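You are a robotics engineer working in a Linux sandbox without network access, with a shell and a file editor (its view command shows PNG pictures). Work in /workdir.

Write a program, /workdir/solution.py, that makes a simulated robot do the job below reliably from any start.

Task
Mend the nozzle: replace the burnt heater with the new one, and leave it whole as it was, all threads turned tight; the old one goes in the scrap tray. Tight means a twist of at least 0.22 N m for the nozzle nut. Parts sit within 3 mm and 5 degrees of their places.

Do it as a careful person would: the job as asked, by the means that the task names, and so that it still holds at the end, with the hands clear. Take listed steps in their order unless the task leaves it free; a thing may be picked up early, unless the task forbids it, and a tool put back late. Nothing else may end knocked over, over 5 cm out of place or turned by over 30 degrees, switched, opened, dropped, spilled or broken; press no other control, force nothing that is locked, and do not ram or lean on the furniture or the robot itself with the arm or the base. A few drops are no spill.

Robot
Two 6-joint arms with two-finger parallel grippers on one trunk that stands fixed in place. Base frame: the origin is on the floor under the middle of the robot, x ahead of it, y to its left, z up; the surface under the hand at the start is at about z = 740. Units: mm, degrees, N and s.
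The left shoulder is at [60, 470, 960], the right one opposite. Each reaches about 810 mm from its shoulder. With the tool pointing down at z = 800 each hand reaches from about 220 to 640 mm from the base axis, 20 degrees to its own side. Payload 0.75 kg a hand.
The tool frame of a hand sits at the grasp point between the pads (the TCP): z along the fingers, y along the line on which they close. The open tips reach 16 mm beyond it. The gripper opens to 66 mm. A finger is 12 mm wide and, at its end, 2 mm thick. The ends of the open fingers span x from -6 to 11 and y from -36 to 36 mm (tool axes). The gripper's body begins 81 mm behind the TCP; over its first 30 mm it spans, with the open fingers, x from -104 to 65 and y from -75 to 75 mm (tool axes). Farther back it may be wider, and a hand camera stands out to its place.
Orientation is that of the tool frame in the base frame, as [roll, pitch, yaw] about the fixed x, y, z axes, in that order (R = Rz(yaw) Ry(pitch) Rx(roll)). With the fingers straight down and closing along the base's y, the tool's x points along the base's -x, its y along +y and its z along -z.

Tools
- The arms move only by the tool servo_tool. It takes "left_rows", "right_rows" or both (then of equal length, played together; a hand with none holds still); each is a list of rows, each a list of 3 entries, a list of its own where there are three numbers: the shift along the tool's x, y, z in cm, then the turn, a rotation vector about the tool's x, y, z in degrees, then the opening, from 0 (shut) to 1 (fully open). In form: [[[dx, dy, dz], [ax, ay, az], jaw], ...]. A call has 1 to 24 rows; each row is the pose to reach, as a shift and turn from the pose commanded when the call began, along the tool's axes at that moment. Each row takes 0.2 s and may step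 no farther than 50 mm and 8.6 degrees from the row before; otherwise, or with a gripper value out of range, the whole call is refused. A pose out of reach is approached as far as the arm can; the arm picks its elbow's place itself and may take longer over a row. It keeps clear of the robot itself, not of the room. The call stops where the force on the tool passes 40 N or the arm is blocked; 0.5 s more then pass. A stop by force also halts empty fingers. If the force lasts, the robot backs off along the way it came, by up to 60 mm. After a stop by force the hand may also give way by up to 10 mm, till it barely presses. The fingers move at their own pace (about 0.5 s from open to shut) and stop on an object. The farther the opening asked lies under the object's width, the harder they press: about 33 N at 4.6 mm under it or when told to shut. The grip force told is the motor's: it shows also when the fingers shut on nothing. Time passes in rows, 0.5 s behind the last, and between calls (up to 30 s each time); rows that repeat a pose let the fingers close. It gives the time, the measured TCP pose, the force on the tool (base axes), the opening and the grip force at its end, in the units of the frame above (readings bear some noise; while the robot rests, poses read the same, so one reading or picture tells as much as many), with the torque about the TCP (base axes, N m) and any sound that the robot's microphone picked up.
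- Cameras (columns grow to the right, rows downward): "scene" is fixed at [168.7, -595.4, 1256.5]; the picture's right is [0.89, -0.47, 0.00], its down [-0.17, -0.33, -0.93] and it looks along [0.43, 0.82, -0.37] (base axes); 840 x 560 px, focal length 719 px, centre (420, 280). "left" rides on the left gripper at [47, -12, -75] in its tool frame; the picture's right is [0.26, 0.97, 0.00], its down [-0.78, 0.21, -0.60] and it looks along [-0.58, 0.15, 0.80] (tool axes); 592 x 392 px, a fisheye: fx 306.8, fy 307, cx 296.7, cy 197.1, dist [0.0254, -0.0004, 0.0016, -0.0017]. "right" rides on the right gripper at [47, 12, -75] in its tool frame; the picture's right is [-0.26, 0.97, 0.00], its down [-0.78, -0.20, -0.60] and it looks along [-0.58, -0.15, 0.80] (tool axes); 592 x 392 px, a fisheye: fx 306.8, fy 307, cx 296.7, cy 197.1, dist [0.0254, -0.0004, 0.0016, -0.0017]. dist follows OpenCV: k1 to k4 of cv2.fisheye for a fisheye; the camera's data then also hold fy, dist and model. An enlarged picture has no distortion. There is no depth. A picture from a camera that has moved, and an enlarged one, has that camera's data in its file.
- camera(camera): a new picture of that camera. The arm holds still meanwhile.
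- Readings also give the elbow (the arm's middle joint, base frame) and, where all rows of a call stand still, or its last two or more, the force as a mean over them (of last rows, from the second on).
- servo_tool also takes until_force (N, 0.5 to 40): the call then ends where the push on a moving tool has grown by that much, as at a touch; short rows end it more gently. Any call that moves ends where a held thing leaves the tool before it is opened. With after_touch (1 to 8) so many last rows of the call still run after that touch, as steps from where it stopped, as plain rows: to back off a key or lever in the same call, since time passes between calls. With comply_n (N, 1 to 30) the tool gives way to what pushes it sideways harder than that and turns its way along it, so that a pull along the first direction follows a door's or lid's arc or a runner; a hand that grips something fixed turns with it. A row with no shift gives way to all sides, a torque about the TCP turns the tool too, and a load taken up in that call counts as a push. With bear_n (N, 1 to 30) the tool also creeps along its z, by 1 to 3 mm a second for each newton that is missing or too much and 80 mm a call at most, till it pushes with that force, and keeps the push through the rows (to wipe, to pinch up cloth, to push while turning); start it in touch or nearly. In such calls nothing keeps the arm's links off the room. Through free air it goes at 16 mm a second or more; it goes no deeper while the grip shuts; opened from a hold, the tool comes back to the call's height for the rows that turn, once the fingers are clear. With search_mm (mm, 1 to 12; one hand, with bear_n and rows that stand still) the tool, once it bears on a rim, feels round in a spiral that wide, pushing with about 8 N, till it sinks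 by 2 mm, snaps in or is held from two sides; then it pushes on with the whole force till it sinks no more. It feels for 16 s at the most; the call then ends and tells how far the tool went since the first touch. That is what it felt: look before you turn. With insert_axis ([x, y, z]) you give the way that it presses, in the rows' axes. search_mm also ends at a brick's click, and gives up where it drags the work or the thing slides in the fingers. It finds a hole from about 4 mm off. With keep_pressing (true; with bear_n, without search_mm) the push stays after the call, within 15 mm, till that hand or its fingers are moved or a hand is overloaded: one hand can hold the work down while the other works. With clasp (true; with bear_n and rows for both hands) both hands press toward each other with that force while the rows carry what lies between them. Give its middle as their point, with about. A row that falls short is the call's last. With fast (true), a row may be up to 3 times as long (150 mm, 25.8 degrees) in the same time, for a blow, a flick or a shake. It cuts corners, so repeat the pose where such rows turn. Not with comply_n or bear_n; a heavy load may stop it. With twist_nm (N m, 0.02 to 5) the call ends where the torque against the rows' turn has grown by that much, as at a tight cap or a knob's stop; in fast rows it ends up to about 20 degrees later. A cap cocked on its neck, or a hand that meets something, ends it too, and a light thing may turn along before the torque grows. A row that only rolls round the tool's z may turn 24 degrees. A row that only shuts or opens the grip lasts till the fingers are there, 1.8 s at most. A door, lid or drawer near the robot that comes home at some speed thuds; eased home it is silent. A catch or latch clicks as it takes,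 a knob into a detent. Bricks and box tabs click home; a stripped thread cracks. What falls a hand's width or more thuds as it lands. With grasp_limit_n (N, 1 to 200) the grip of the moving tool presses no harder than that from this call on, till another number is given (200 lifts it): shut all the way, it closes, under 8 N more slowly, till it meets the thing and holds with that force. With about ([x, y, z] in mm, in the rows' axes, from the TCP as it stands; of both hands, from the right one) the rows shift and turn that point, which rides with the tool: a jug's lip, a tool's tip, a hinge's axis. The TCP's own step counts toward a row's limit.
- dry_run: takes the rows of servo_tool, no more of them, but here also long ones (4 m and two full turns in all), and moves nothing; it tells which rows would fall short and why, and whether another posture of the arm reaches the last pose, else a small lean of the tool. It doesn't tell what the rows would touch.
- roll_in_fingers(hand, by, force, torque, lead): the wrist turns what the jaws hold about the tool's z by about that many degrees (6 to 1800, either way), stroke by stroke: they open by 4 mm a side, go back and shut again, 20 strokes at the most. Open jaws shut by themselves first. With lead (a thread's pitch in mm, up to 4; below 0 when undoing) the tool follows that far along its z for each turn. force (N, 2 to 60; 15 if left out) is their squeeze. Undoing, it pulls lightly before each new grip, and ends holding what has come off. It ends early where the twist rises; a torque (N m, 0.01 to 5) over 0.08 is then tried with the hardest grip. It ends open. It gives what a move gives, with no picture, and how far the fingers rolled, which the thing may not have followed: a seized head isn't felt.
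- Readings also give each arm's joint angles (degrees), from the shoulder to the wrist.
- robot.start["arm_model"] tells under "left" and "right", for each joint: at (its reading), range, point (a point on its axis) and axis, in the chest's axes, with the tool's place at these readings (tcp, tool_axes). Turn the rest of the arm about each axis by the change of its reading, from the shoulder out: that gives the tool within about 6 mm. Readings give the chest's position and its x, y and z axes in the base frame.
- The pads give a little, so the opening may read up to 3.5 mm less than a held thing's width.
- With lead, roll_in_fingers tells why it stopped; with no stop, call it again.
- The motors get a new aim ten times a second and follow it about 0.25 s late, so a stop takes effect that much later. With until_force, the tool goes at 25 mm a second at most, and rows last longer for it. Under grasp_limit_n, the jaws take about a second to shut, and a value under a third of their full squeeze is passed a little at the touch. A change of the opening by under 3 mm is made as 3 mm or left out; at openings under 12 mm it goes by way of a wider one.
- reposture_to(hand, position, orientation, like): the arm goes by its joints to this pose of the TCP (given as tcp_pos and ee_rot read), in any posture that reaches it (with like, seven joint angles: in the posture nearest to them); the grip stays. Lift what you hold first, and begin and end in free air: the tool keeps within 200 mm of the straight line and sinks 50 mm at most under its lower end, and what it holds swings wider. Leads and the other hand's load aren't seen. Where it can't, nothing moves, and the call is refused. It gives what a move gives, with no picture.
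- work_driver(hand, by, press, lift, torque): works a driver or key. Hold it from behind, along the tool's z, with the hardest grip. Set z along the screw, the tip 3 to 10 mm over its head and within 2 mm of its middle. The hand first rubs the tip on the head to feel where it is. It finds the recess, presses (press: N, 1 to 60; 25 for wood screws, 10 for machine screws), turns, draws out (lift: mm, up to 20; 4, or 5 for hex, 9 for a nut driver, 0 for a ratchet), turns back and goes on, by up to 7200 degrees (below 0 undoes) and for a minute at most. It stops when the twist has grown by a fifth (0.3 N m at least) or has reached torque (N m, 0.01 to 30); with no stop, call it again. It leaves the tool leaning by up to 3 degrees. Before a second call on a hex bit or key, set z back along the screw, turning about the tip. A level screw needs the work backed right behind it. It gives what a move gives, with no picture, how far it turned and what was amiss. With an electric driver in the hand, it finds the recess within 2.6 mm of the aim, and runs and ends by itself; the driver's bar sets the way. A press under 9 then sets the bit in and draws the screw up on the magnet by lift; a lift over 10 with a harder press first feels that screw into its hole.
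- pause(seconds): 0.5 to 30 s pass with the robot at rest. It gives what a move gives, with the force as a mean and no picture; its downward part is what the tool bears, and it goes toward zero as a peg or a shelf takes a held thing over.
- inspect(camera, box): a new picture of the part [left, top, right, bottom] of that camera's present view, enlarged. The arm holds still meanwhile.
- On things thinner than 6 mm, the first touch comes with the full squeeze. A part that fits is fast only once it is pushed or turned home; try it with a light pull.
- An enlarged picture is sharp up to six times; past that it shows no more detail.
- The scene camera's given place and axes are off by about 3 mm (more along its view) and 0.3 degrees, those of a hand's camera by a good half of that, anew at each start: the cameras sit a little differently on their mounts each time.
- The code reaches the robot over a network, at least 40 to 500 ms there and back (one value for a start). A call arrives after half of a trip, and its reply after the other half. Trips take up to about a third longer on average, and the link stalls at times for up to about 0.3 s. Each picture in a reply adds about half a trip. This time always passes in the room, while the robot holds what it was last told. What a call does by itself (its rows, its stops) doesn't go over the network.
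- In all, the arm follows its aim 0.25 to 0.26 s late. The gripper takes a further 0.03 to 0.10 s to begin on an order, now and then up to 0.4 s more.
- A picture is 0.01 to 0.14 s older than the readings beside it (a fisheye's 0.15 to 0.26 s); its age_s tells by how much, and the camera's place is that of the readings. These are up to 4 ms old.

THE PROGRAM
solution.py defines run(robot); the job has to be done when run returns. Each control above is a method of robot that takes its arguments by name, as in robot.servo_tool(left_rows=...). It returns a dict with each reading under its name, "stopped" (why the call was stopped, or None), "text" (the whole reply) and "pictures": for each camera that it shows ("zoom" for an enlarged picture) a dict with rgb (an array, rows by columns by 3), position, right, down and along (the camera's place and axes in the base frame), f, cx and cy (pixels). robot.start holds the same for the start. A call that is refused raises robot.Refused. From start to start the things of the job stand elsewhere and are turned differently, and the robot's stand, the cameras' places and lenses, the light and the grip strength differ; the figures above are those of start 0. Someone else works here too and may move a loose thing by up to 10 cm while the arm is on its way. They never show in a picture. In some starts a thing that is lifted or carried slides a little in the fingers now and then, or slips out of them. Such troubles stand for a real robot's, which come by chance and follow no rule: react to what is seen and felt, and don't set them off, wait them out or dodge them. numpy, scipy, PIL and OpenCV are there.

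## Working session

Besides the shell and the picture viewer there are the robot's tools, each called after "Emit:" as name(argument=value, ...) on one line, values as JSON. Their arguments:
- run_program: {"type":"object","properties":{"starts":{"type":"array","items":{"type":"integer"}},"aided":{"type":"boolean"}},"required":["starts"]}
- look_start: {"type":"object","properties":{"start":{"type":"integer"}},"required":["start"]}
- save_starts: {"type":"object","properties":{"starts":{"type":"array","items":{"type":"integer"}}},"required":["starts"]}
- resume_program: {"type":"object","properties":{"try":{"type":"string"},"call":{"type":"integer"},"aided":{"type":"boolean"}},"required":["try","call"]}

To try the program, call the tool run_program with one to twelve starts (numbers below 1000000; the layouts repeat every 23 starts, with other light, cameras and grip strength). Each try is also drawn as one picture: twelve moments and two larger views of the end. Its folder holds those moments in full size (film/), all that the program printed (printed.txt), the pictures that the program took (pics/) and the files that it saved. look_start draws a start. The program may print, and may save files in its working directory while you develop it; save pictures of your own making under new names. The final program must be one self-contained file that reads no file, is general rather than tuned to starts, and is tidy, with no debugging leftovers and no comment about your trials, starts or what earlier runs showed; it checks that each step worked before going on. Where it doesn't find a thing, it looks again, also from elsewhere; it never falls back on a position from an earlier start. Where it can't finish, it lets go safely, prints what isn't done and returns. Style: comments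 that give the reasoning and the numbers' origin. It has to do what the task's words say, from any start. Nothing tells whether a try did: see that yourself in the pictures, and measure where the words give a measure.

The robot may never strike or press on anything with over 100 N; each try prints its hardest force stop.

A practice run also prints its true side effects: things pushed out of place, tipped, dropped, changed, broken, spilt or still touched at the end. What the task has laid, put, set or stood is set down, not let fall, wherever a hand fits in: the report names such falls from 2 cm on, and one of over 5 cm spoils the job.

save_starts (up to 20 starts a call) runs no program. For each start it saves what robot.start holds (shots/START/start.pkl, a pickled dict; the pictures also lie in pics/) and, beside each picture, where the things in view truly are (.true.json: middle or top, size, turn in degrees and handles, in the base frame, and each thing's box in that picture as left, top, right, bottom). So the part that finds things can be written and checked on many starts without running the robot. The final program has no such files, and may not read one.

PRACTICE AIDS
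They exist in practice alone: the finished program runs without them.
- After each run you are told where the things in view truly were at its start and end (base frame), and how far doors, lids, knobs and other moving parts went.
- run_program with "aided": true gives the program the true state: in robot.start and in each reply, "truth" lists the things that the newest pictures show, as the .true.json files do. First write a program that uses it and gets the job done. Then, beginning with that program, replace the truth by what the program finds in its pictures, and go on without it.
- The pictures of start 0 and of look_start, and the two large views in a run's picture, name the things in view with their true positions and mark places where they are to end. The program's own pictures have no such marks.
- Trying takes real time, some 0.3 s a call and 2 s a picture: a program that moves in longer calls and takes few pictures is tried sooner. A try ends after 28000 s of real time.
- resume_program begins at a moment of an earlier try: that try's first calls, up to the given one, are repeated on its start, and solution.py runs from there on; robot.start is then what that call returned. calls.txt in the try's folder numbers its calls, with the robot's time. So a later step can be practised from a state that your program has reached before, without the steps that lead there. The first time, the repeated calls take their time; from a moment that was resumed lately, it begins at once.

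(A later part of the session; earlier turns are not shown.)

```bash
cd /workdir; md5sum solution.py /tmp/final_051.py; wc -l src/*; cat src/c_arm.py
```

```text
eddbdef52c76fed787a9f1caa07335db  solution.py
eddbdef52c76fed787a9f1caa07335db  /tmp/final_051.py
  306 src/a_geometry.py
  357 src/b_vision.py
  301 src/c_arm.py
  418 src/d_job.py
  580 src/e_steps.py
 1962 total


# ---------------------------------------------------------------- arm

UPPER, FORE, HAND = 305.8, 300.0, 200.0  # link lengths from the arm model; HAND is wrist to TCP
REACH = 588.0  # shoulder to wrist; the robot stops following a little beyond this
# Joint ranges (waist, shoulder, elbow, forearm roll, wrist pitch, wrist roll) with some margin;
# the wrist pitch also keeps clear of the stretched wrist and of the hand meeting the forearm.
RANGE = np.array([[-120, -45, 20, -100, 15, -165], [120, 79, 150, 100, 106, 165]])
# Command minus reading for a joint that is falling (first row) or rising: friction and weight.
# They hold with the wrist 420 mm out; the shoulder's 2.2 degrees between the two are 20 mm at the hand.
LAG = np.array([[-0.09, -2.45, -0.78, -0.08, -0.15, -0.1], [0.14, -0.2, 0.05, 0.08, 0.22, 0.1]])
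STILL = np.array([0.02, 0.07, 0.04, 0.05, 0.05, 0.2])  # joint steps too small to be worth making
DOWN = np.diag([-1.0, 1.0, -1.0])  # fingers down, camera on the -x side
FULL_OPENING = 66.0


def hand_turn(heading, tilt):
    """Fingers down, then leaning by `tilt` toward the compass heading; the camera is behind them."""
    return turn(Z, heading) @ DOWN @ turn(Y, -tilt)


def crosswise(heading):
    """The level line on which the fingers close when the hand faces a compass heading."""
    return turn(Z, heading) @ Y


def finger_hulls(opening):
    """Both fingers in the tool frame, as wedges traced from the hand camera's pictures."""
    sections = ((17, -3, 9, 4), (-45, -12, 28, 26), (-62, -14, 34, 32))  # z, x from, x to, thickness
    return [np.array([(x, side * (opening / 2 + y), z) for z, low, high, thick in sections
                      for x in (low, high) for y in (0, thick)], float) for side in (1, -1)]


# The gripper's body as the description gives it, the camera, and the way up to the wrist.
HAND_HULL = np.array([(x, y, z) for x in np.linspace(-104, 65, 8) for y in np.linspace(-75, 75, 7) for z in (-81, -111)]
                     + [(47 + x, y, -70) for x in (-20, 20) for y in (-32, 0, 32)]
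                     + [(x, y, z) for x in (-55, 0, 55) for y in (-45, 0, 45) for z in (-140, -170, -200, -230)], float)


def eased(count):
    """Shares of a way for `count` rows, starting and ending gently."""
    return (1 - np.cos(np.pi * np.arange(1, count + 1) / count)) / 2


def row_count(a, b, pace):
    """Rows for an eased move whose fastest row goes `pace` mm or a sixth as many degrees."""
    return max(1, int(np.ceil(1.57 * max(np.linalg.norm(b.p - a.p), 6 * np.linalg.norm(rotvec(b.R @ a.R.T))) / pace)))


class Arm:
    """One arm with its gripper and camera.

    reading is the pose that the motors report, pose the true one as last calibrated, and
    command the pose last asked for, from which the robot counts the rows of a call.  The robot
    doesn't tell its command, so that is only an estimate while the arm is not in_step.
    """

    def __init__(self, robot, side):
        self.robot, self.side = robot, side
        self.shoulder = np.add(robot.start["chest position"], robot.start["arm_model"][side]["point"][1])
        self.error = Pose(np.zeros(3))  # true against read pose, in axes that turn with the waist
        self.calibrated = False
        self.jaw, self.held = 1.0, None
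        self.barred = []  # poses on the way to which the arm was stopped
        self.note(robot.start)
        self.command, self.in_step = self.neutral(), False
        self.lens = Camera(robot.start["pictures"][side]).moved(self.reading.inverse())

    def note(self, reply):
        rotation = Rotation.from_euler("xyz", reply[self.side + "_ee_rot"], degrees=True)
        self.reading = Pose(reply[self.side + "_tcp_pos"], rotation.as_matrix())
        self.opening = reply[self.side + "_opening"]
        self.twist = self.reading.axis @ reply[self.side + "_torque"]
        self.posture = list(reply[self.side + "_joint angles"])

    # Geometry

    def joints(self, pose):
        wrist = pose.p - HAND * pose.axis - self.shoulder
        bend = np.arccos(np.clip((wrist @ wrist - UPPER ** 2 - FORE ** 2) / (2 * UPPER * FORE), -1, 1))
        lean = (np.arctan2(np.hypot(wrist[0], wrist[1]), wrist[2])
                - np.arctan2(FORE * np.sin(bend), UPPER + FORE * np.cos(bend)))
        m = (turn(Z, bearing(wrist)) @ turn(Y, np.degrees(lean + bend))).T @ pose.R
        return np.r_[bearing(wrist), np.degrees([lean, bend, np.arctan2(m[1, 2], m[0, 2]), np.arccos(m[2, 2]),
                                                 np.arctan2(m[2, 1], -m[2, 0])])]

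    def pose_at(self, joints):
        pose = Pose(self.shoulder)
        for angle, axis, length in zip(joints, (Z, Y, Y, Z, Y, Z), (0, UPPER, FORE, 0, HAND, 0)):
            pose = pose @ Pose(np.zeros(3), turn(axis, angle)) @ Pose(length * Z)
        return pose

    def heading(self, point):
        return bearing(point - self.shoulder)

    def as_true(self, pose):
        waist = turn(Z, self.heading(pose.p))
        return Pose(pose.p + waist @ self.error.p, waist @ self.error.R @ waist.T @ pose.R)

    def as_read(self, pose):
        waist = turn(Z, self.heading(pose.p - turn(Z, self.heading(pose.p)) @ self.error.p))
        return Pose(pose.p - waist @ self.error.p, waist @ self.error.R.T @ waist.T @ pose.R)

    @property
    def pose(self):
        return self.as_true(self.reading)

    def correct(self, motion):
        """Take it that the hand truly is where this motion brings its supposed pose."""
        true, waist = motion @ self.pose, turn(Z, self.heading(self.reading.p))
        self.error = Pose(waist.T @ (true.p - self.reading.p), waist.T @ true.R @ self.reading.R.T @ waist)
        self.calibrated = True

    def stretch(self, pose):
        return np.linalg.norm(pose.p - HAND * pose.axis - self.shoulder)

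    def reaches(self, pose, spare):
        """Whether the arm gets to a pose with so many millimetres, and a fifth as many degrees, to spare."""
        read = self.as_read(pose)
        joints = self.joints(read)
        return min(REACH - self.stretch(read), *5 * (joints - RANGE[0]), *5 * (RANGE[1] - joints)) > spare

    def shuns(self, pose):
        return any(np.linalg.norm(pose.p - other.p) < 90 and np.linalg.norm(rotvec(pose.R @ other.R.T)) < 8
                   for other in self.barred)

    def aim(self, pose):
        """Joint angles for a true pose, short of their stops; beyond its reach the hand leans outward."""
        read = self.as_read(pose)
        hinge = -crosswise(self.heading(read.p))
        for _ in range(200):
            if self.stretch(read) < REACH:
                return np.clip(self.joints(read), RANGE[0] - 8, RANGE[1] + 8)
            read = read.turned(turn(hinge, 0.2), read.p)
        raise Trouble("a pose is out of reach")

    def fingers(self):
        return [self.pose(hull) for hull in finger_hulls(self.opening)]

    def load(self):
        """The held part where it is in the room."""
        return Body(self.held.shape, self.pose @ self.held.pose)

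    def spans(self, shape):
        """Whether the opening fits a part.  The pads give, so it reads about 1 mm under the width."""
        return abs(self.opening - (2 * shape.radius - 1)) < 2.5

    def holds(self):
        return self.held is not None and self.spans(self.held.shape)

    # Motion

    def call(self, rows, end, **options):
        """Play rows that end at the command `end`; returns why they were stopped, if they were."""
        try:
            reply = self.robot.servo_tool(**{self.side + "_rows": rows}, **options)
        except self.robot.Refused as refusal:
            raise Trouble(f"the {self.side} arm refused a move: {refusal}") from refusal
        self.note(reply)
        self.command = end
        fell_short = [line for line in reply["text"].splitlines() if "out of reach" in line]
        stopped = reply["stopped"] or " ".join(fell_short) or None
        if stopped:  # the robot has put its command back to about where the hand got
            self.command, self.in_step = self.neutral(), False
        return stopped

    def rows(self, commands):
        shifts = [self.command.inverse() @ pose for pose in commands]
        return [[(shift.p / 10).tolist(), rotvec(shift.R).tolist(), self.jaw] for shift in shifts]

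    def is_allowed(self, pose):
        """Whether the robot, which keeps its hands off its own body, would follow the commands for a pose."""
        aim = self.aim(pose)
        rows = self.rows([self.pose_at(aim + lag) for lag in self.lags(aim)])
        return "fall short" not in self.robot.dry_run(**{self.side + "_rows": rows})["text"]

    def get_in_step(self):
        """Ask outright for the pose that the hand is at, so that the robot's command is known again."""
        pose = self.neutral()
        angles = Rotation.from_matrix(pose.R).as_euler("xyz", degrees=True)
        with contextlib.suppress(self.robot.Refused):  # too near to things; the estimate must do till later
            reply = self.robot.reposture_to(hand=self.side, position=pose.p.tolist(), orientation=angles.tolist(),
                                            like=self.posture)
            self.note(reply)
            self.command, self.in_step = pose, not reply["stopped"]

    def send(self, commands):
        steps = [self.command]
        for pose in commands:  # no row may go over 50 mm or 8.6 degrees
            last, count = steps[-1], row_count(steps[-1], pose, 75)
            steps += [last.towards(pose, (k + 1) / count) for k in range(count)]
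        for first in range(1, len(steps), 24):
            part = steps[first:first + 24]
            stopped = self.call(self.rows(part), part[-1])
            if stopped:
                if "held thing" not in stopped:
                    self.barred.append(self.as_true(commands[-1]))
                raise Trouble(f"the {self.side} arm did not get there ({stopped})")

    def lags(self, joints):
        """The farther out the wrist is, the more the shoulder has to lift and the more the arm sags."""
        out = np.sin(np.radians([joints[1], joints[1] + joints[2]])) @ [UPPER, FORE]
        lag = LAG.copy()
        lag[0, 1] += np.interp(out, [300, 420, 590], [0.85, 0, -0.25])
        lag[1, 1] += np.interp(out, [300, 420, 590], [0.15, 0, -0.25])
        lag[1, 2] += np.interp(out, [480, 590], [0, -0.25])
        return lag

    def neutral(self):
        """The command in the middle of the friction, at which the hand stays and pushes on nothing."""
        at = self.joints(self.reading)
        return self.pose_at(at + self.lags(at).mean(0))

    def follow(self, aims):
        """Run through joint angles, each joint led by the lag that belongs to its direction."""
        at = self.joints(self.reading)
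        lag, commands = self.joints(self.command) - at, []
        for aim in aims:
            moving = np.abs(aim - at) > STILL
            lag = np.where(moving, np.where(aim > at, *self.lags(aim)[::-1]), lag)
            if not commands:  # take up the friction first, so that all joints start together
                commands.append(at + lag)
            at = np.where(moving, aim, at)
            commands.append(at + lag)
        self.send([self.pose_at(joints) for joints in commands + commands[-1:]])

    def line(self, start, goal, pace):
        return [self.aim(start.towards(goal, share)) for share in eased(row_count(start, goal, pace))]

    def move(self, *goals, pace=18.0):
        """Go through true poses in straight lines."""
        self.follow([aim for a, b in zip((self.pose, *goals), goals) for aim in self.line(a, b, pace)])

    def settle(self, goal, within):
        """Come down on a pose till the hand is within so many millimetres of it sideways.

        Most of a miss is chance, so the hand mainly tries again; only what the tries have
        in common is offset, soonest in height.  The waist alone can be nudged reliably.
        """
        waist, misses, trim = turn(Z, self.heading(goal.p)), [], np.zeros(3)
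        for _ in range(7):
            miss = waist.T @ (goal.p - self.pose.p)
            if abs(miss[2]) < 2 and np.hypot(miss[0], miss[1]) < within:
                return
            if abs(miss[2]) < 2 and abs(miss[0]) < 0.8 * within:
                self.move(self.pose.shifted(miss[1] * waist @ Y))
                continue
            aim = goal.shifted(waist @ trim)
            self.move(*([aim] if miss[2] < -8 else [aim.shifted(10 * Z), aim]), pace=8)
            misses.append(waist.T @ (aim.p - self.pose.p))
            if misses[-1][2] < -9:  # in free air the hand ends at most 4 mm over its aim
                raise Trouble("something is in the way of the hand")
            trim = np.sum(misses, axis=0) / (len(misses) + np.array([2, 2, 0.5]))

    def press(self, goal, depth):
        """Lower the hand to `depth` mm under a pose; how far above that pose it was held up.

        The soft arm pushes with about 0.8 N for each millimetre that it falls short.
        """
        self.move(goal.shifted(-depth * Z), pace=6)
        return self.pose.p[2] - goal.p[2]

    def relax(self):
        self.send([self.neutral()])

    def set_jaw(self, opening, **options):
        """Four rows last long enough for a gripper that begins half a second late."""
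        self.jaw = min(1.0, opening / FULL_OPENING)
        self.call([[[0, 0, 0], [0, 0, 0], self.jaw]] * 4, self.command, **options)

    def roll(self, degrees, advance=0.0, pace=23.5, **options):
        """Turn the wrist alone, clockwise as seen from behind, and advance along the fingers.

        Returns whether it was ended by the twist that the options name.
        """
        count = int(np.ceil(abs(degrees) / pace))
        for first in range(0, count, 24):
            shares = np.arange(1, min(24, count - first) + 1) / count
            rows = [[[0, 0, advance / 10 * share], [0, 0, degrees * share], self.jaw] for share in shares]
            end = self.command @ Pose(advance * shares[-1] * Z, turn(Z, degrees * shares[-1]))
            stopped = self.call(rows, end, **options)
            if stopped and "torque" not in stopped:
                raise Trouble(f"the {self.side} wrist did not turn freely ({stopped})")
            if stopped:  # at a twist, the robot puts back only the roll of its command
                self.command = self.pose_at([*self.joints(end)[:5], self.joints(self.reading)[5]])
                return True
        return False

    # Pictures

    def view(self, points=None, margin=0.0):
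        """A picture by the hand's camera, enlarged to these points if any, with the fingers masked."""
        if points is None:
            picture = self.robot.camera(camera=self.side)["pictures"][self.side]
        else:
            box = self.lens.moved(self.pose).box(points, margin)
            picture = self.robot.inspect(camera=self.side, box=box)["pictures"]["zoom"]
        view = View(picture)
        self.reading = view.pose @ self.lens.pose.inverse()  # the joints may have crept since the last reply
        return view.moved(self.pose @ self.reading.inverse()).masked(self.fingers())
```

```bash
cd /workdir; sed -n 1,330p src/e_steps.py
```

```text
# ---------------------------------------------------------------- moving the parts

GRIP_HEIGHT = {NUT: 21.0, COVER: 43.0, NEW_HEATER: 40.0, OLD_HEATER: 40.0}  # the tips reach 17 mm lower
APPROACH = 75.0  # from this far back along the fingers the camera sees all of a part
OVER_TIP = TIP_TOP + 14
CLEARANCE = 10.0
MARGINS = (CLEARANCE, 2.0, -9.0)  # where there is no such room, the fingers may come closer, at last even touch
# Heights of its foot at which a part meets a wider step of the nozzle.  The cover's second one
# is where its narrow top, 64 mm over its foot, meets the thread.
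NARROWS = {NEW_HEATER: (THREAD_TOP, POST_TOP), COVER: (RING_TOP + NEW_HEATER.height, THREAD_TOP - 64),
           NUT: (COLLAR_TOP, THREAD_TOP)}
# Offsets (outward, sideways) for tries at such a step.  Pressing drives the hand outward, so inward comes first.
PECKS = ((-0.2, 0), (-0.9, 0), (-0.2, 1), (-0.2, -1), (0.8, 0), (-1.8, 0), (-1, 1.6), (-1, -1.6), (1, 1.4), (1, -1.4))


def backed(tool, distance=APPROACH):
    return tool.shifted(-distance * tool.axis)


def tool_for(body, held, line):
    """The tool pose that puts a held part at a body's place, with the fingers closing about along a line."""
    axis = body.pose.axis
    level = swing(held.pose.axis, axis)
    now, wanted = np.cross(level @ Y, axis), np.cross(line, axis)
    level = turn(axis, np.degrees(np.arctan2(np.cross(now, wanted) @ axis, now @ wanted))) @ level
    return Pose(body.pose.p - level @ held.pose.p, level)


def gripped(shape, tilt):
    """A standing part in the tool frame, as a hand that leans by `tilt` takes it."""
    return Body(shape, Pose(GRIP_HEIGHT[shape] * Z, hand_turn(0, tilt)).inverse())


def grips(body, steepest):
    """Ways to take a part, the best first.

    The gripper's body lets the hand lean by about 50 degrees near the table.  So a grip at about
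    45 degrees to a part's axis can set a lying one up or lay an upturned one down, and a grip
    across the axis can turn a lying one round.  These grips use the fingers' ends, to clear the table.
    """
    shape = body.shape
    tilts = [*range(POST_TILT, steepest + 1, 10)] + [0, -15] * (steepest > POST_TILT)
    from_top = [gripped(shape, tilt) for tilt in tilts if body.pose.axis[2] > 0.4]
    if is_upright(body):
        return from_top
    tilts = (-42, 50, 90, -90, 70, -70, 110, -110) * bool(body.pose.axis[2] > -0.7) + (-132, 140, 130)
    tools = [Pose(shape.height * (0.5 + 0.15 * np.cos(np.radians(tilt))) * Z, hand_turn(0, tilt)) for tilt in tilts]
    return from_top + [Body(shape, backed(tool, 10).inverse()) for tool in tools]


def way_out(body):
    """The direction in which a lying part rolls away from the deck."""
    return crosswise(bearing(body.pose.axis)) * -np.sign(body.pose.axis[1])


def open_for(shape):
    """An opening that leaves 11 mm a side: room for the soft arm to stray while it comes down."""
    return 2 * shape.radius + 22


Carry = collections.namedtuple("Carry", "arm body grip line goal")


class Handling(Bench):
    """Taking, carrying and putting down the round parts."""

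    # Planning

    def yard(self, arm):
        """Where an arm puts parts down meanwhile: a hand's width short of the nozzle, and within easy reach."""
        short = max(150, spread(self.base.p, arm.shoulder) - 520)
        return self.base.p - short * turn(Z, arm.heading(self.base.p)) @ X

    def is_in_tray(self, body):
        tray = self.loose.get(TRAY)
        return bool(tray) and (np.abs(tray.pose.inverse()(body.middle)[:2]) < TRAY.solids[0].half - 10).all()

    def rise(self, body):
        """How far a part goes straight up from its place before it is free."""
        return TABLE + OVER_TIP - body.pose.p[2] if self.is_on_post(body) else 45

    def has_room(self, tool, body, margin):
        """Whether the hand keeps clear; the fingers may enter what the part stands on or in."""
        fingers, hand = tool(np.concatenate(finger_hulls(open_for(body.shape)))), tool(HAND_HULL)
        for other in self.obstacles([body.shape]):
            own = (other.shape is TRAY and self.is_in_tray(body)
                   or other.shape.name == "nozzle" and self.is_on_post(body))
            if other.distance(hand).min() < max(margin, 2) or (not own and other.distance(fingers).min() < margin):
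                return False
        under_part = body.points()[:, 2].min() - fingers[:, 2].min()
        return hand[:, 2].min() > TABLE + max(margin, 2) and under_part < 4.5 - margin / 2

    def line_for(self, arm, body, held, margin):
        """A line for the fingers to close on with which the hand can come, hold the part here and lift it; or None."""
        axis = body.pose.axis
        if abs(axis[2]) < 0.7:
            slopes_of_line = (0, 10, -10, 20, -20)  # more would have the lower finger on the table
            lines = [turn(axis, a) @ crosswise(bearing(axis) + half) for a in slopes_of_line for half in (0, 180)]
        else:
            turns = (0, 15, -15, 30, -30, 50, -50, 75, -75, 100, -100, 130, -130)
            lines = [crosswise(arm.heading(body.middle) + a) for a in turns[:5 if self.is_on_post(body) else None]]
        for line in lines:
            tool = tool_for(body, held, line)
            poses = (tool, tool.shifted(self.rise(body) * Z), backed(tool))
            if not arm.shuns(tool) and all(arm.reaches(pose, max(0, margin - 2)) and self.has_room(pose, body, margin)
                                           for pose in poses):
                return line
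        return None

    def plan(self, body, goals, margin=CLEARANCE, suits=lambda goal: True):
        """One carry to the first goal that suits and allows it, with the best grip; or None."""
        if not goals or (self.is_on_post(goals[0]) and not is_upright(body)):
            return None
        ends = [body, body.flipped()] if body.shape in HEATERS and not is_upright(body) else [body]
        if self.is_on_post(goals[0]):
            arms, steepest = [self.nearest_arm(self.base.p)], POST_TILT
        else:
            arms, steepest = sorted(self.arms, key=lambda arm: arm is not self.arm), 35 if self.is_on_post(body) else 55
        for grip in grips(body, steepest):
            for arm, start in itertools.product(arms, ends):
                line = self.line_for(arm, start, grip, margin)
                for goal in [] if line is None else goals:
                    if self.line_for(arm, goal, grip, CLEARANCE) is not None and suits(goal):
                        return Carry(arm, start, grip, line, goal)
        return None

    def next_carry(self, body, goals):
        """A carry to a goal, or else to a place and posture from which the goals are nearer."""
        if not is_upright(body):  # setting it up takes steep grips, which bring the gripper's body down low
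            self.chart_table(self.nearest_arm(body.middle))
        direct = self.plan(body, goals)
        if direct:
            return direct
        shape, between_arms = body.shape, self.base.p * [1, 0.3, 1] - 130 * X
        spots = [spot for middle in (self.yard(self.nearest_arm(self.base.p)), between_arms)
                 for spot in self.spots(shape, middle)[:40]]
        stood = [standing(shape, spot) for spot in spots]
        laid = [lying(shape, spot, a) for spot in spots[::4] for a in range(0, 360, 30) if not is_upright(body)]
        leads_to_goal = functools.cache(lambda place: self.plan(place, goals))
        leads_to_standing = functools.cache(lambda place: self.plan(place, stood[::4], CLEARANCE, leads_to_goal))
        for margin in MARGINS:
            carry = (self.plan(body, goals, margin) or self.plan(body, stood, margin, leads_to_goal)
                     or self.plan(body, laid, margin, leads_to_standing))
            if carry:
                return carry
        self.loose.pop(shape, None)  # the fit may have misled, so it is looked for again
        raise Trouble(f"the {shape.name} is out of reach")

    # Doing

    def confirm(self, body, slack):
        """A loose thing as the hand's camera shows it now."""
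        self.loose.pop(body.shape, None)
        seen, support = self.examine(self.arm.view, body, slack)
        if not (is_sure(seen, support) if body.shape.round else support > LIKELY):
            raise Trouble(f"the {body.shape.name} is not where it was")
        self.loose[body.shape], self.last_place[body.shape] = seen, seen.middle
        if seen.pose.axis @ body.pose.axis < 0.9:
            raise Trouble(f"the {body.shape.name} lies another way round")
        return seen

    def take(self, body, grip, line):
        arm, shape = self.arm, body.shape
        arm.jaw = 1.0
        self.travel(backed(tool_for(body, grip, line)))
        if self.is_on_post(body):
            self.calibrate()
        else:  # it may have been moved, so the last look comes just before the fingers pass its top
            body = self.confirm(body, 30)
            arm.jaw = open_for(shape) / FULL_OPENING
            arm.move(backed(tool_for(body, grip, line), 52))
            body = self.confirm(body, 8)
        self.loose.pop(shape, None)  # if the fingers meet something now, it is looked for anew
        arm.settle(tool_for(body, grip, line), 1.2)
        self.stack.pop(shape, None)
        arm.held = Body(shape, arm.pose.inverse() @ body.pose)
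        arm.set_jaw(0, grasp_limit_n=200)
        if not arm.holds():
            raise Trouble(f"the fingers closed to {arm.opening:.0f} mm and missed the {shape.name}")
        self.lift(self.rise(body))

    def on_back(self, body):
        """The pose at which the shut fingertips meet a lying part as far behind its axis as they may, and how far."""
        for behind, tilt in itertools.product(np.arange(body.shape.radius + 6, 0, -3), (-18, -30)):
            tool = backed(Pose(body.middle - behind * way_out(body), hand_turn(0, tilt)), 17)
            flank = line_points(*tool([[-3, 0, 17], [-12, 0, -45]]), 1)[0]
            tool = tool.shifted(next(z for z in itertools.count() if body.distance(flank + z * Z).min() > 0) * Z)
            if self.arm.reaches(tool, 0) and self.arm.is_allowed(tool.shifted(-5 * Z - 2 * X)):
                return tool, behind
        raise Trouble(f"the fingers can't get behind the {body.shape.name}")

    def roll_out(self, body):
        """Roll a lying part away from the deck, next to which the open hand has no room.

        The fingertips bear on it with some 4 N and go outward.  It follows at half their pace, so they stop
        when they are just past its top: on its front they would press it back.
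        """
        self.use(self.nearest_arm(body.middle))
        arm, over = self.arm, Pose(body.middle + 100 * Z, hand_turn(0, -18))
        arm.jaw = 1.0
        self.travel(over.shifted(max(15, DECK_FRONT + 40 - over.p[0]) * X))
        body = self.confirm(body, 30)
        del self.loose[body.shape]
        tool, behind = self.on_back(body)
        note("roll out", body.middle, body.pose.axis, tool.p, tool.axis, behind)
        arm.set_jaw(0)
        try:
            arm.settle(tool.shifted(10 * Z), 1.5)
            arm.move(*(tool.shifted(way * way_out(body) - 5 * Z) for way in (0, 2 * behind + 10)), pace=6)
        finally:
            arm.move(backed(arm.pose))
            arm.set_jaw(FULL_OPENING)

    def lift(self, rise):
        """Go straight up, a short way first, so that a part that is still fast isn't tugged at.

        With a free part the hand stays up to 9 mm under its aim; held fast, it gives by a quarter of the way.
        """
        arm, start, load = self.arm, self.arm.pose, self.arm.load()
        arm.move(start.shifted(24 * Z), pace=8)
        if self.is_on_post(load) and arm.pose.p[2] < start.p[2] + 11:
            self.let_go()
            raise Stuck(f"the {load.shape.name} does not come up")
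        arm.move(start.shifted(max(rise, 24) * Z), pace=14)
        self.measure_load()
        if self.is_on_post(arm.load()) and self.rise(arm.load()) > 8:  # it slid and is still round the tip
            arm.move(arm.pose.shifted(self.rise(arm.load()) * Z), pace=14)

    def let_go(self):
        """Open without a jerk and back off along the fingers; returns the part where it was left."""
        arm = self.arm
        arm.relax()
        left, arm.held = arm.load(), None
        self.last_place[left.shape] = left.middle
        arm.set_jaw(open_for(left.shape) - 4)
        arm.move(backed(arm.pose))
        arm.set_jaw(FULL_OPENING)
        return left

    def aim_at(self, goal):
        for margin in MARGINS:
            line = self.line_for(self.arm, goal, self.arm.held, margin)
            if line is not None:
                return line
        raise Trouble(f"as the {goal.shape.name} sits in the fingers, the hand can't bring it there")

    def stand(self, place):
        """Set the held part down by touch: it rests when the hand stays 4 mm over its aim.

        The last look is from 55 mm up, over the tray's wall.
        """
        arm, line, into_tray = self.arm, self.aim_at(place), self.is_in_tray(place)
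        self.travel(tool_for(place.shifted(55 * Z), arm.held, line))
        self.measure_load()
        if into_tray:
            tray = self.loose[TRAY]
            place = place.shifted((self.confirm(tray, 25).middle - tray.middle) * [1, 1, 0])
        tool = tool_for(place, arm.held, line)
        arm.move(tool.shifted(45 * Z), tool.shifted(14 * Z), pace=10)
        if arm.pose.p[2] > tool.p[2] + 24:
            raise Trouble(f"something is in the way of the {place.shape.name}")
        if not any(arm.press(tool, depth) > 4 - depth for depth in (6, 12, 18, 24)):
            raise Trouble(f"the {place.shape.name} did not meet the table")
        self.confirm(place.shifted(self.let_go().middle - place.middle), 20)
        if into_tray:
            self.confirm(self.loose[TRAY], 25)

    def thread_on(self, seat):
        """Lower the held part over the post, with a fresh aim before each narrow place."""
        arm, shape, line = self.arm, seat.shape, self.aim_at(seat)

        def at(height, offset=(0, 0)):
            aside = offset[0] * np.cross(line, Z) + offset[1] * line
            return tool_for(self.on_post(shape, height).shifted(aside), arm.held, line)

        if arm.held.distance(5 * Z[None])[0] > 0:  # under 11 mm of the fingers' length is left on it
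            raise Trouble(f"the {shape.name} has slid to the fingers' ends")
        self.travel(at(OVER_TIP + 4))
        self.measure_load()
        self.calibrate()
        arm.settle(at(TIP_TOP + 3), 1.5)
        for level in NARROWS[shape]:
            for offset in PECKS:
                if abs(arm.load().pose.p[2] - TABLE - level - 5) > 3:
                    arm.move(at(level + 5), pace=8)
                self.measure_load()
                self.calibrate(close=True)
                arm.settle(at(level + 4, offset), 0.6)
                short = arm.press(at(level, offset), 9)
                note("peck", shape.name, level, offset, short, arm.load().pose.p - self.base.p)
                if short < -3:  # it has sunk past the step
                    break
            else:
                raise Trouble(f"the {shape.name} does not go over the post")
        if arm.pose.p[2] > at(SEAT[shape] + 16).p[2]:
            arm.move(at(SEAT[shape] + 10), pace=10)
        for depth in (7, 14):  # 6 N, then 11 N
            short = arm.press(at(SEAT[shape]), depth)
            note("seat", short)
            if short < 2.5:
                break
        self.let_go()
        self.calibrate()
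        self.find_on_post(shape, SEAT[shape] - 6, SEAT[shape] + 24)

    def parking(self, shape):
        return [standing(shape, spot) for spot in self.spots(shape, self.yard(self.arm))[:15]]

    def set_aside(self, uprights):
        """Set the held part down at one of these places, standing or lying as its seat in the fingers allows."""
        arm, shape = self.arm, self.arm.held.shape
        self.measure_load()
        places = [place for upright in uprights
                  for place in [upright] + [lying(shape, upright.middle, a) for a in range(0, 360, 45)]]
        for margin, place in itertools.product(MARGINS, places):
            if self.line_for(arm, place, arm.held, margin) is not None:
                return self.stand(place)
        raise Trouble(f"the hand can't set the {shape.name} down as it holds it")

    def lower_by_touch(self, spot):
        """Lower the held part, however it hangs, till it or the fingers meet the table."""
        tool = Pose(spot, hand_turn(self.arm.heading(spot), POST_TILT))
        self.travel(tool.shifted(120 * Z))
        for height in range(100, 11, -8):  # from the cover held by its very end down to the bare fingers
            if self.arm.press(tool.shifted(height * Z), 0) > 7:
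                return

    def recover(self):
```

```bash
cd /workdir; sed -n 330,580p src/e_steps.py
```

```text
    def recover(self):
        """Get the hand empty: after a mishap it may still hold a part, or have lost it."""
        arm = self.arm
        if arm.holds():
            arm.relax()
            arm.move(arm.pose.shifted(max(0, self.rise(arm.load())) * Z), pace=10)
            places = self.parking(arm.held.shape)
            if not places:
                raise Trouble(f"there is no place to set the {arm.held.shape.name} down")
            with another_try():
                self.set_aside(places)
            if arm.holds():
                self.lower_by_touch(places[0].pose.p)
        elif arm.held and arm.held.shape is OLD_HEATER:  # its fall may have knocked the light tray aside
            self.loose.pop(TRAY, None)
        if arm.held:
            self.let_go()

    def bring(self, shape, places, arrived):
        """Carry a part, in as many stages as it takes, till it is seen to have arrived at one of its places."""
        for _ in range(20):
            with another_try():
                self.recover()
                self.clutter = Clutter()  # a lost part may have been taken for some
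                body = self.locate(shape)
                if arrived(body):
                    return
                if is_by_deck(body.middle) and abs(body.pose.axis[1]) > 0.55:
                    self.roll_out(body)
                    continue
                carry = self.next_carry(body, places(shape))
                note("bring", shape.name, carry.arm.side, "tilt", angle_between(carry.grip.pose.axis, -Z), "from", body.middle, body.pose.axis, "to", carry.goal.middle, carry.goal.pose.axis)
                self.use(carry.arm)
                self.take(carry.body, carry.grip, carry.line)
                if self.is_on_post(carry.goal):
                    self.thread_on(carry.goal)
                else:
                    self.stand(carry.goal)
        raise Trouble(f"the {shape.name} could not be brought to its place")


# ---------------------------------------------------------------- the job

STROKE = 150.0  # the wrist rolls between minus and plus this
LEAD = PITCH * 2 * STROKE / 360
TURNING_HEIGHT = 23.0  # over the nut's foot; the tips then stay 6 mm clear of the wider cover
# The wrist reads up to 0.08 N m with nothing to turn, which must not count toward the task's 0.22.
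# The aim is nearly twice the task's figure; the fingers slip before they could do much more.
ENOUGH_TWIST, AIMED_TWIST = 0.22 + 0.08, 0.46


class Job(Handling):
    nut_shift = np.zeros(3)  # where the fingers feel the nut, against where the camera shows it

    def survey(self):
        for self.arm in sorted(self.arms, key=lambda arm: abs(arm.pose.p[1])):
            self.rest()
        self.base = self.find_nozzle()
        for shape in (TRAY, NEW_HEATER):
            self.loose.update({shape: seen for seen in self.search(self.scene, shape)[:1] if is_upright(seen)})
        self.use(self.nearest_arm(self.base.p))
        # The arm knows its place better than the scene camera does, so the map is moved to suit it.
        shift = (self.arm.reading.p - self.arm.pose.p) * [1, 1, 0]
        self.base, self.scene_error = self.base.shifted(shift), Pose(shift)
        self.loose = {shape: body.shifted(shift) for shape, body in self.loose.items()}
        self.arm.correct(Pose(shift))
        for shape in (TRAY, NEW_HEATER):  # nothing is taken apart unless these are at hand
            self.last_place[shape] = self.locate(shape).middle

    def nut_tool(self, height):
        grip, line = Body(NUT, Pose(TURNING_HEIGHT * Z, DOWN).inverse()), crosswise(self.arm.heading(self.base.p))
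        return tool_for(self.on_post(NUT, height).shifted(self.nut_shift), grip, line)

    def feel_nut(self):
        """The shut fingers have drawn the soft arm to the nut's middle along their line; aim there from now on."""
        if not self.arm.spans(NUT):
            raise Trouble(f"the fingers are {self.arm.opening:.0f} mm apart, not on the nut")
        pose = self.arm.pose
        line = pose.R @ Y * [1, 1, 0]
        self.nut_shift = np.clip(self.nut_shift + 0.8 * line * (line @ (pose.p - self.base.p - self.nut_shift)), -6, 6)

    def nut_is_on(self):
        self.locate(NUT)
        return NUT in self.stack

    def nut_height(self):
        """Look at the nut from just above it; the hand is then ready to come down on it."""
        self.use(self.nearest_arm(self.base.p))
        self.arm.jaw = 1.0
        self.travel(self.nut_tool(NUT_SEAT + 45))
        for _ in range(2):  # the nut is part of the yardstick, so a surprise asks for a second look
            supposed = self.stack[NUT]
            self.calibrate()
            if not self.find_on_post(NUT, NUT_SEAT - 4, NUT_FREE + 10):
                raise Trouble("the nut does not show on the nozzle")
            if abs(self.stack[NUT] - supposed) < 1:
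                break
        return self.stack[NUT]

    def wind_to(self, angle):
        self.arm.set_jaw(2 * NUT.radius + 14)
        self.arm.roll(angle - self.arm.joints(self.arm.command)[5])

    def grip_nut(self, height, angle):
        """Centre the hand on the nut with the wrist at this angle, and shut it."""
        arm, tool, self.stack[NUT] = self.arm, self.nut_tool(height), height
        self.wind_to(angle)
        arm.settle(tool @ Pose(np.zeros(3), turn(Z, angle - arm.aim(tool)[5])), 1.0)
        arm.set_jaw(0, grasp_limit_n=200)
        note("grip", arm.pose.p - self.base.p, arm.opening, self.nut_shift)
        self.feel_nut()

    @contextlib.contextmanager
    def round_nut(self, height):
        """Have the fingers round the nut, and take them off it again whatever happens."""
        try:
            self.arm.settle(self.nut_tool(height + 6), 1.5)
            self.calibrate(close=True)
            yield
        finally:
            self.arm.relax()
            self.arm.set_jaw(FULL_OPENING)
            self.arm.move(self.arm.pose.shifted(45 * Z))
            self.wind_to(0)

    def undo(self, height):
        """Turn the nut back by what is left of the thread, and by a turn more."""
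        with self.round_nut(height):
            if height > NUT_FREE - 2:  # it has only just caught, and may be cocked; a short turn on sets it straight
                self.grip_nut(height, STROKE - 60)
                self.arm.roll(60, pace=10, twist_nm=0.2)
            for stroke in range(max(2, round((NUT_FREE + PITCH - height) / LEAD + 0.25))):
                self.grip_nut(min(height + stroke * LEAD, NUT_FREE), STROKE)
                self.arm.roll(-2 * STROKE, -LEAD)
                self.feel_nut()
                note("stroke", stroke, self.arm.pose.p - self.base.p, self.arm.opening, self.arm.twist)

    def unscrew(self):
        """Undo the nut till it is seen to have come up by the thread's length."""
        for _ in range(6):
            with another_try():
                if not self.nut_is_on():
                    return
                height = self.nut_height()
                if height > NUT_FREE - 1.5:
                    return
                self.undo(height)
        raise Trouble("the nut did not come undone")

    def take(self, body, grip, line):
        """A nut that falls back on the thread can catch in it again; then it is undone for the next try."""
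        try:
            super().take(body, grip, line)
        except Stuck:
            if body.shape is NUT and self.nut_is_on():
                self.undo(self.nut_height())
            raise

    def tighten(self):
        """Turn on in small steps; the greatest twist that the nut has borne.

        The twist grows by about 0.02 N m a degree and scatters by 0.03, so two readings are averaged.
        """
        arm, most = self.arm, 0.0
        for _ in range(20):
            before = arm.twist
            arm.roll(1.5)
            note("tighten", arm.twist, arm.joints(arm.reading)[5], arm.joints(arm.command)[5], arm.pose.p - self.base.p, arm.opening)
            most = max(most, -(before + arm.twist) / 2)
            if most > AIMED_TWIST:
                break
        return most

    def run_down(self, height):
        """Screw the nut on till it resists and tighten it, anew if the fingers slip; the twist reached."""
        arm, twists = self.arm, []
        for stroke in range(10):
            self.grip_nut(max(height - stroke * LEAD, NUT_SEAT), -STROKE)
            # 0.14 N m is clear of the wrist's friction, and at 40 degrees a second it stops soon after.
            # The last 30 degrees of the stroke are kept for tightening.
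            resists = arm.roll(2 * STROKE - 30, LEAD, pace=8, twist_nm=0.14)
            self.feel_nut()
            note("stroke", stroke, arm.pose.p - self.base.p, arm.opening, arm.twist, arm.joints(arm.reading)[5], resists)
            if resists or -arm.twist > 0.15:
                twists.append(self.tighten())
                if twists[-1] > AIMED_TWIST or sum(twist > ENOUGH_TWIST for twist in twists) == 3:
                    break
        return max(twists, default=0.0)

    def screw(self):
        """Tighten the nut, and see that it is down on the cover and not just jammed."""
        twist = 0.0
        for _ in range(6):
            with another_try():
                self.fit(NUT)
                height = self.nut_height()
                if height < NUT_SEAT + 1.5 and twist > ENOUGH_TWIST:
                    return
                with self.round_nut(height):
                    twist = self.run_down(height)
        raise Trouble("the nut did not get tight")

    def check_tip(self):
        """The parts were only passed over the tip; see that its cone still stands out of the nut."""
        view, cone = self.arm.view(self.nozzle.points(), 6), self.base(circle_points(2, TIP_TOP - 7, 1)[0])
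        if view.pick(view.colour_map("copper"), view.project(cone)).mean() < 0.5:
            raise Trouble("the copper tip does not show in the nut")

    def take_off(self, shape):
        self.bring(shape, self.parking, lambda body: is_upright(body) and not self.is_on_post(body))

    def scrap(self):
        def places(shape):
            tray = self.locate(TRAY).pose
            offsets = sorted(grid(1, 1, 16 * X, 32 * Y), key=np.linalg.norm)  # the open fingers still clear the walls
            return [standing(shape, tray(offset)).shifted(TRAY_FLOOR * Z) for offset in offsets]

        self.bring(OLD_HEATER, places, lambda body: self.locate(TRAY) and self.is_in_tray(body))

    def fit(self, shape):
        """Put a part on the post; it has to show within 2.5 mm of its seat, where the task allows 3."""
        self.bring(shape, lambda _: [self.on_post(shape, SEAT[shape])],
                   lambda _: self.stack.get(shape, np.inf) < SEAT[shape] + 2.5)

    def steps(self):
        return [("find the things", self.survey),
                ("unscrew the nut", self.unscrew),
                ("take the nut off", lambda: self.take_off(NUT)),
                ("take the cover off", lambda: self.take_off(COVER)),
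                ("put the burnt heater in the tray", self.scrap),
                ("fit the new heater", lambda: self.fit(NEW_HEATER)),
                ("fit the cover", lambda: self.fit(COVER)),
                ("put the nut on", lambda: self.fit(NUT)),
                ("tighten the nut", self.screw),
                ("have the tip in its seat", self.check_tip)]


def run(robot):
    job = Job(robot)
    steps = job.steps()
    try:
        while steps:
            steps[0][1]()
            steps.pop(0)
        print("Done: the heater is replaced and the nut is tight.")
    except (Trouble, robot.Refused) as trouble:
        print(f"Stopped, since {trouble}. Not done: {'; '.join(name for name, _ in steps)}.")
    for _ in range(4):  # whatever happened, a held part is set down and the hand drawn clear
        with another_try():
            job.recover()
            return job.rest()
```

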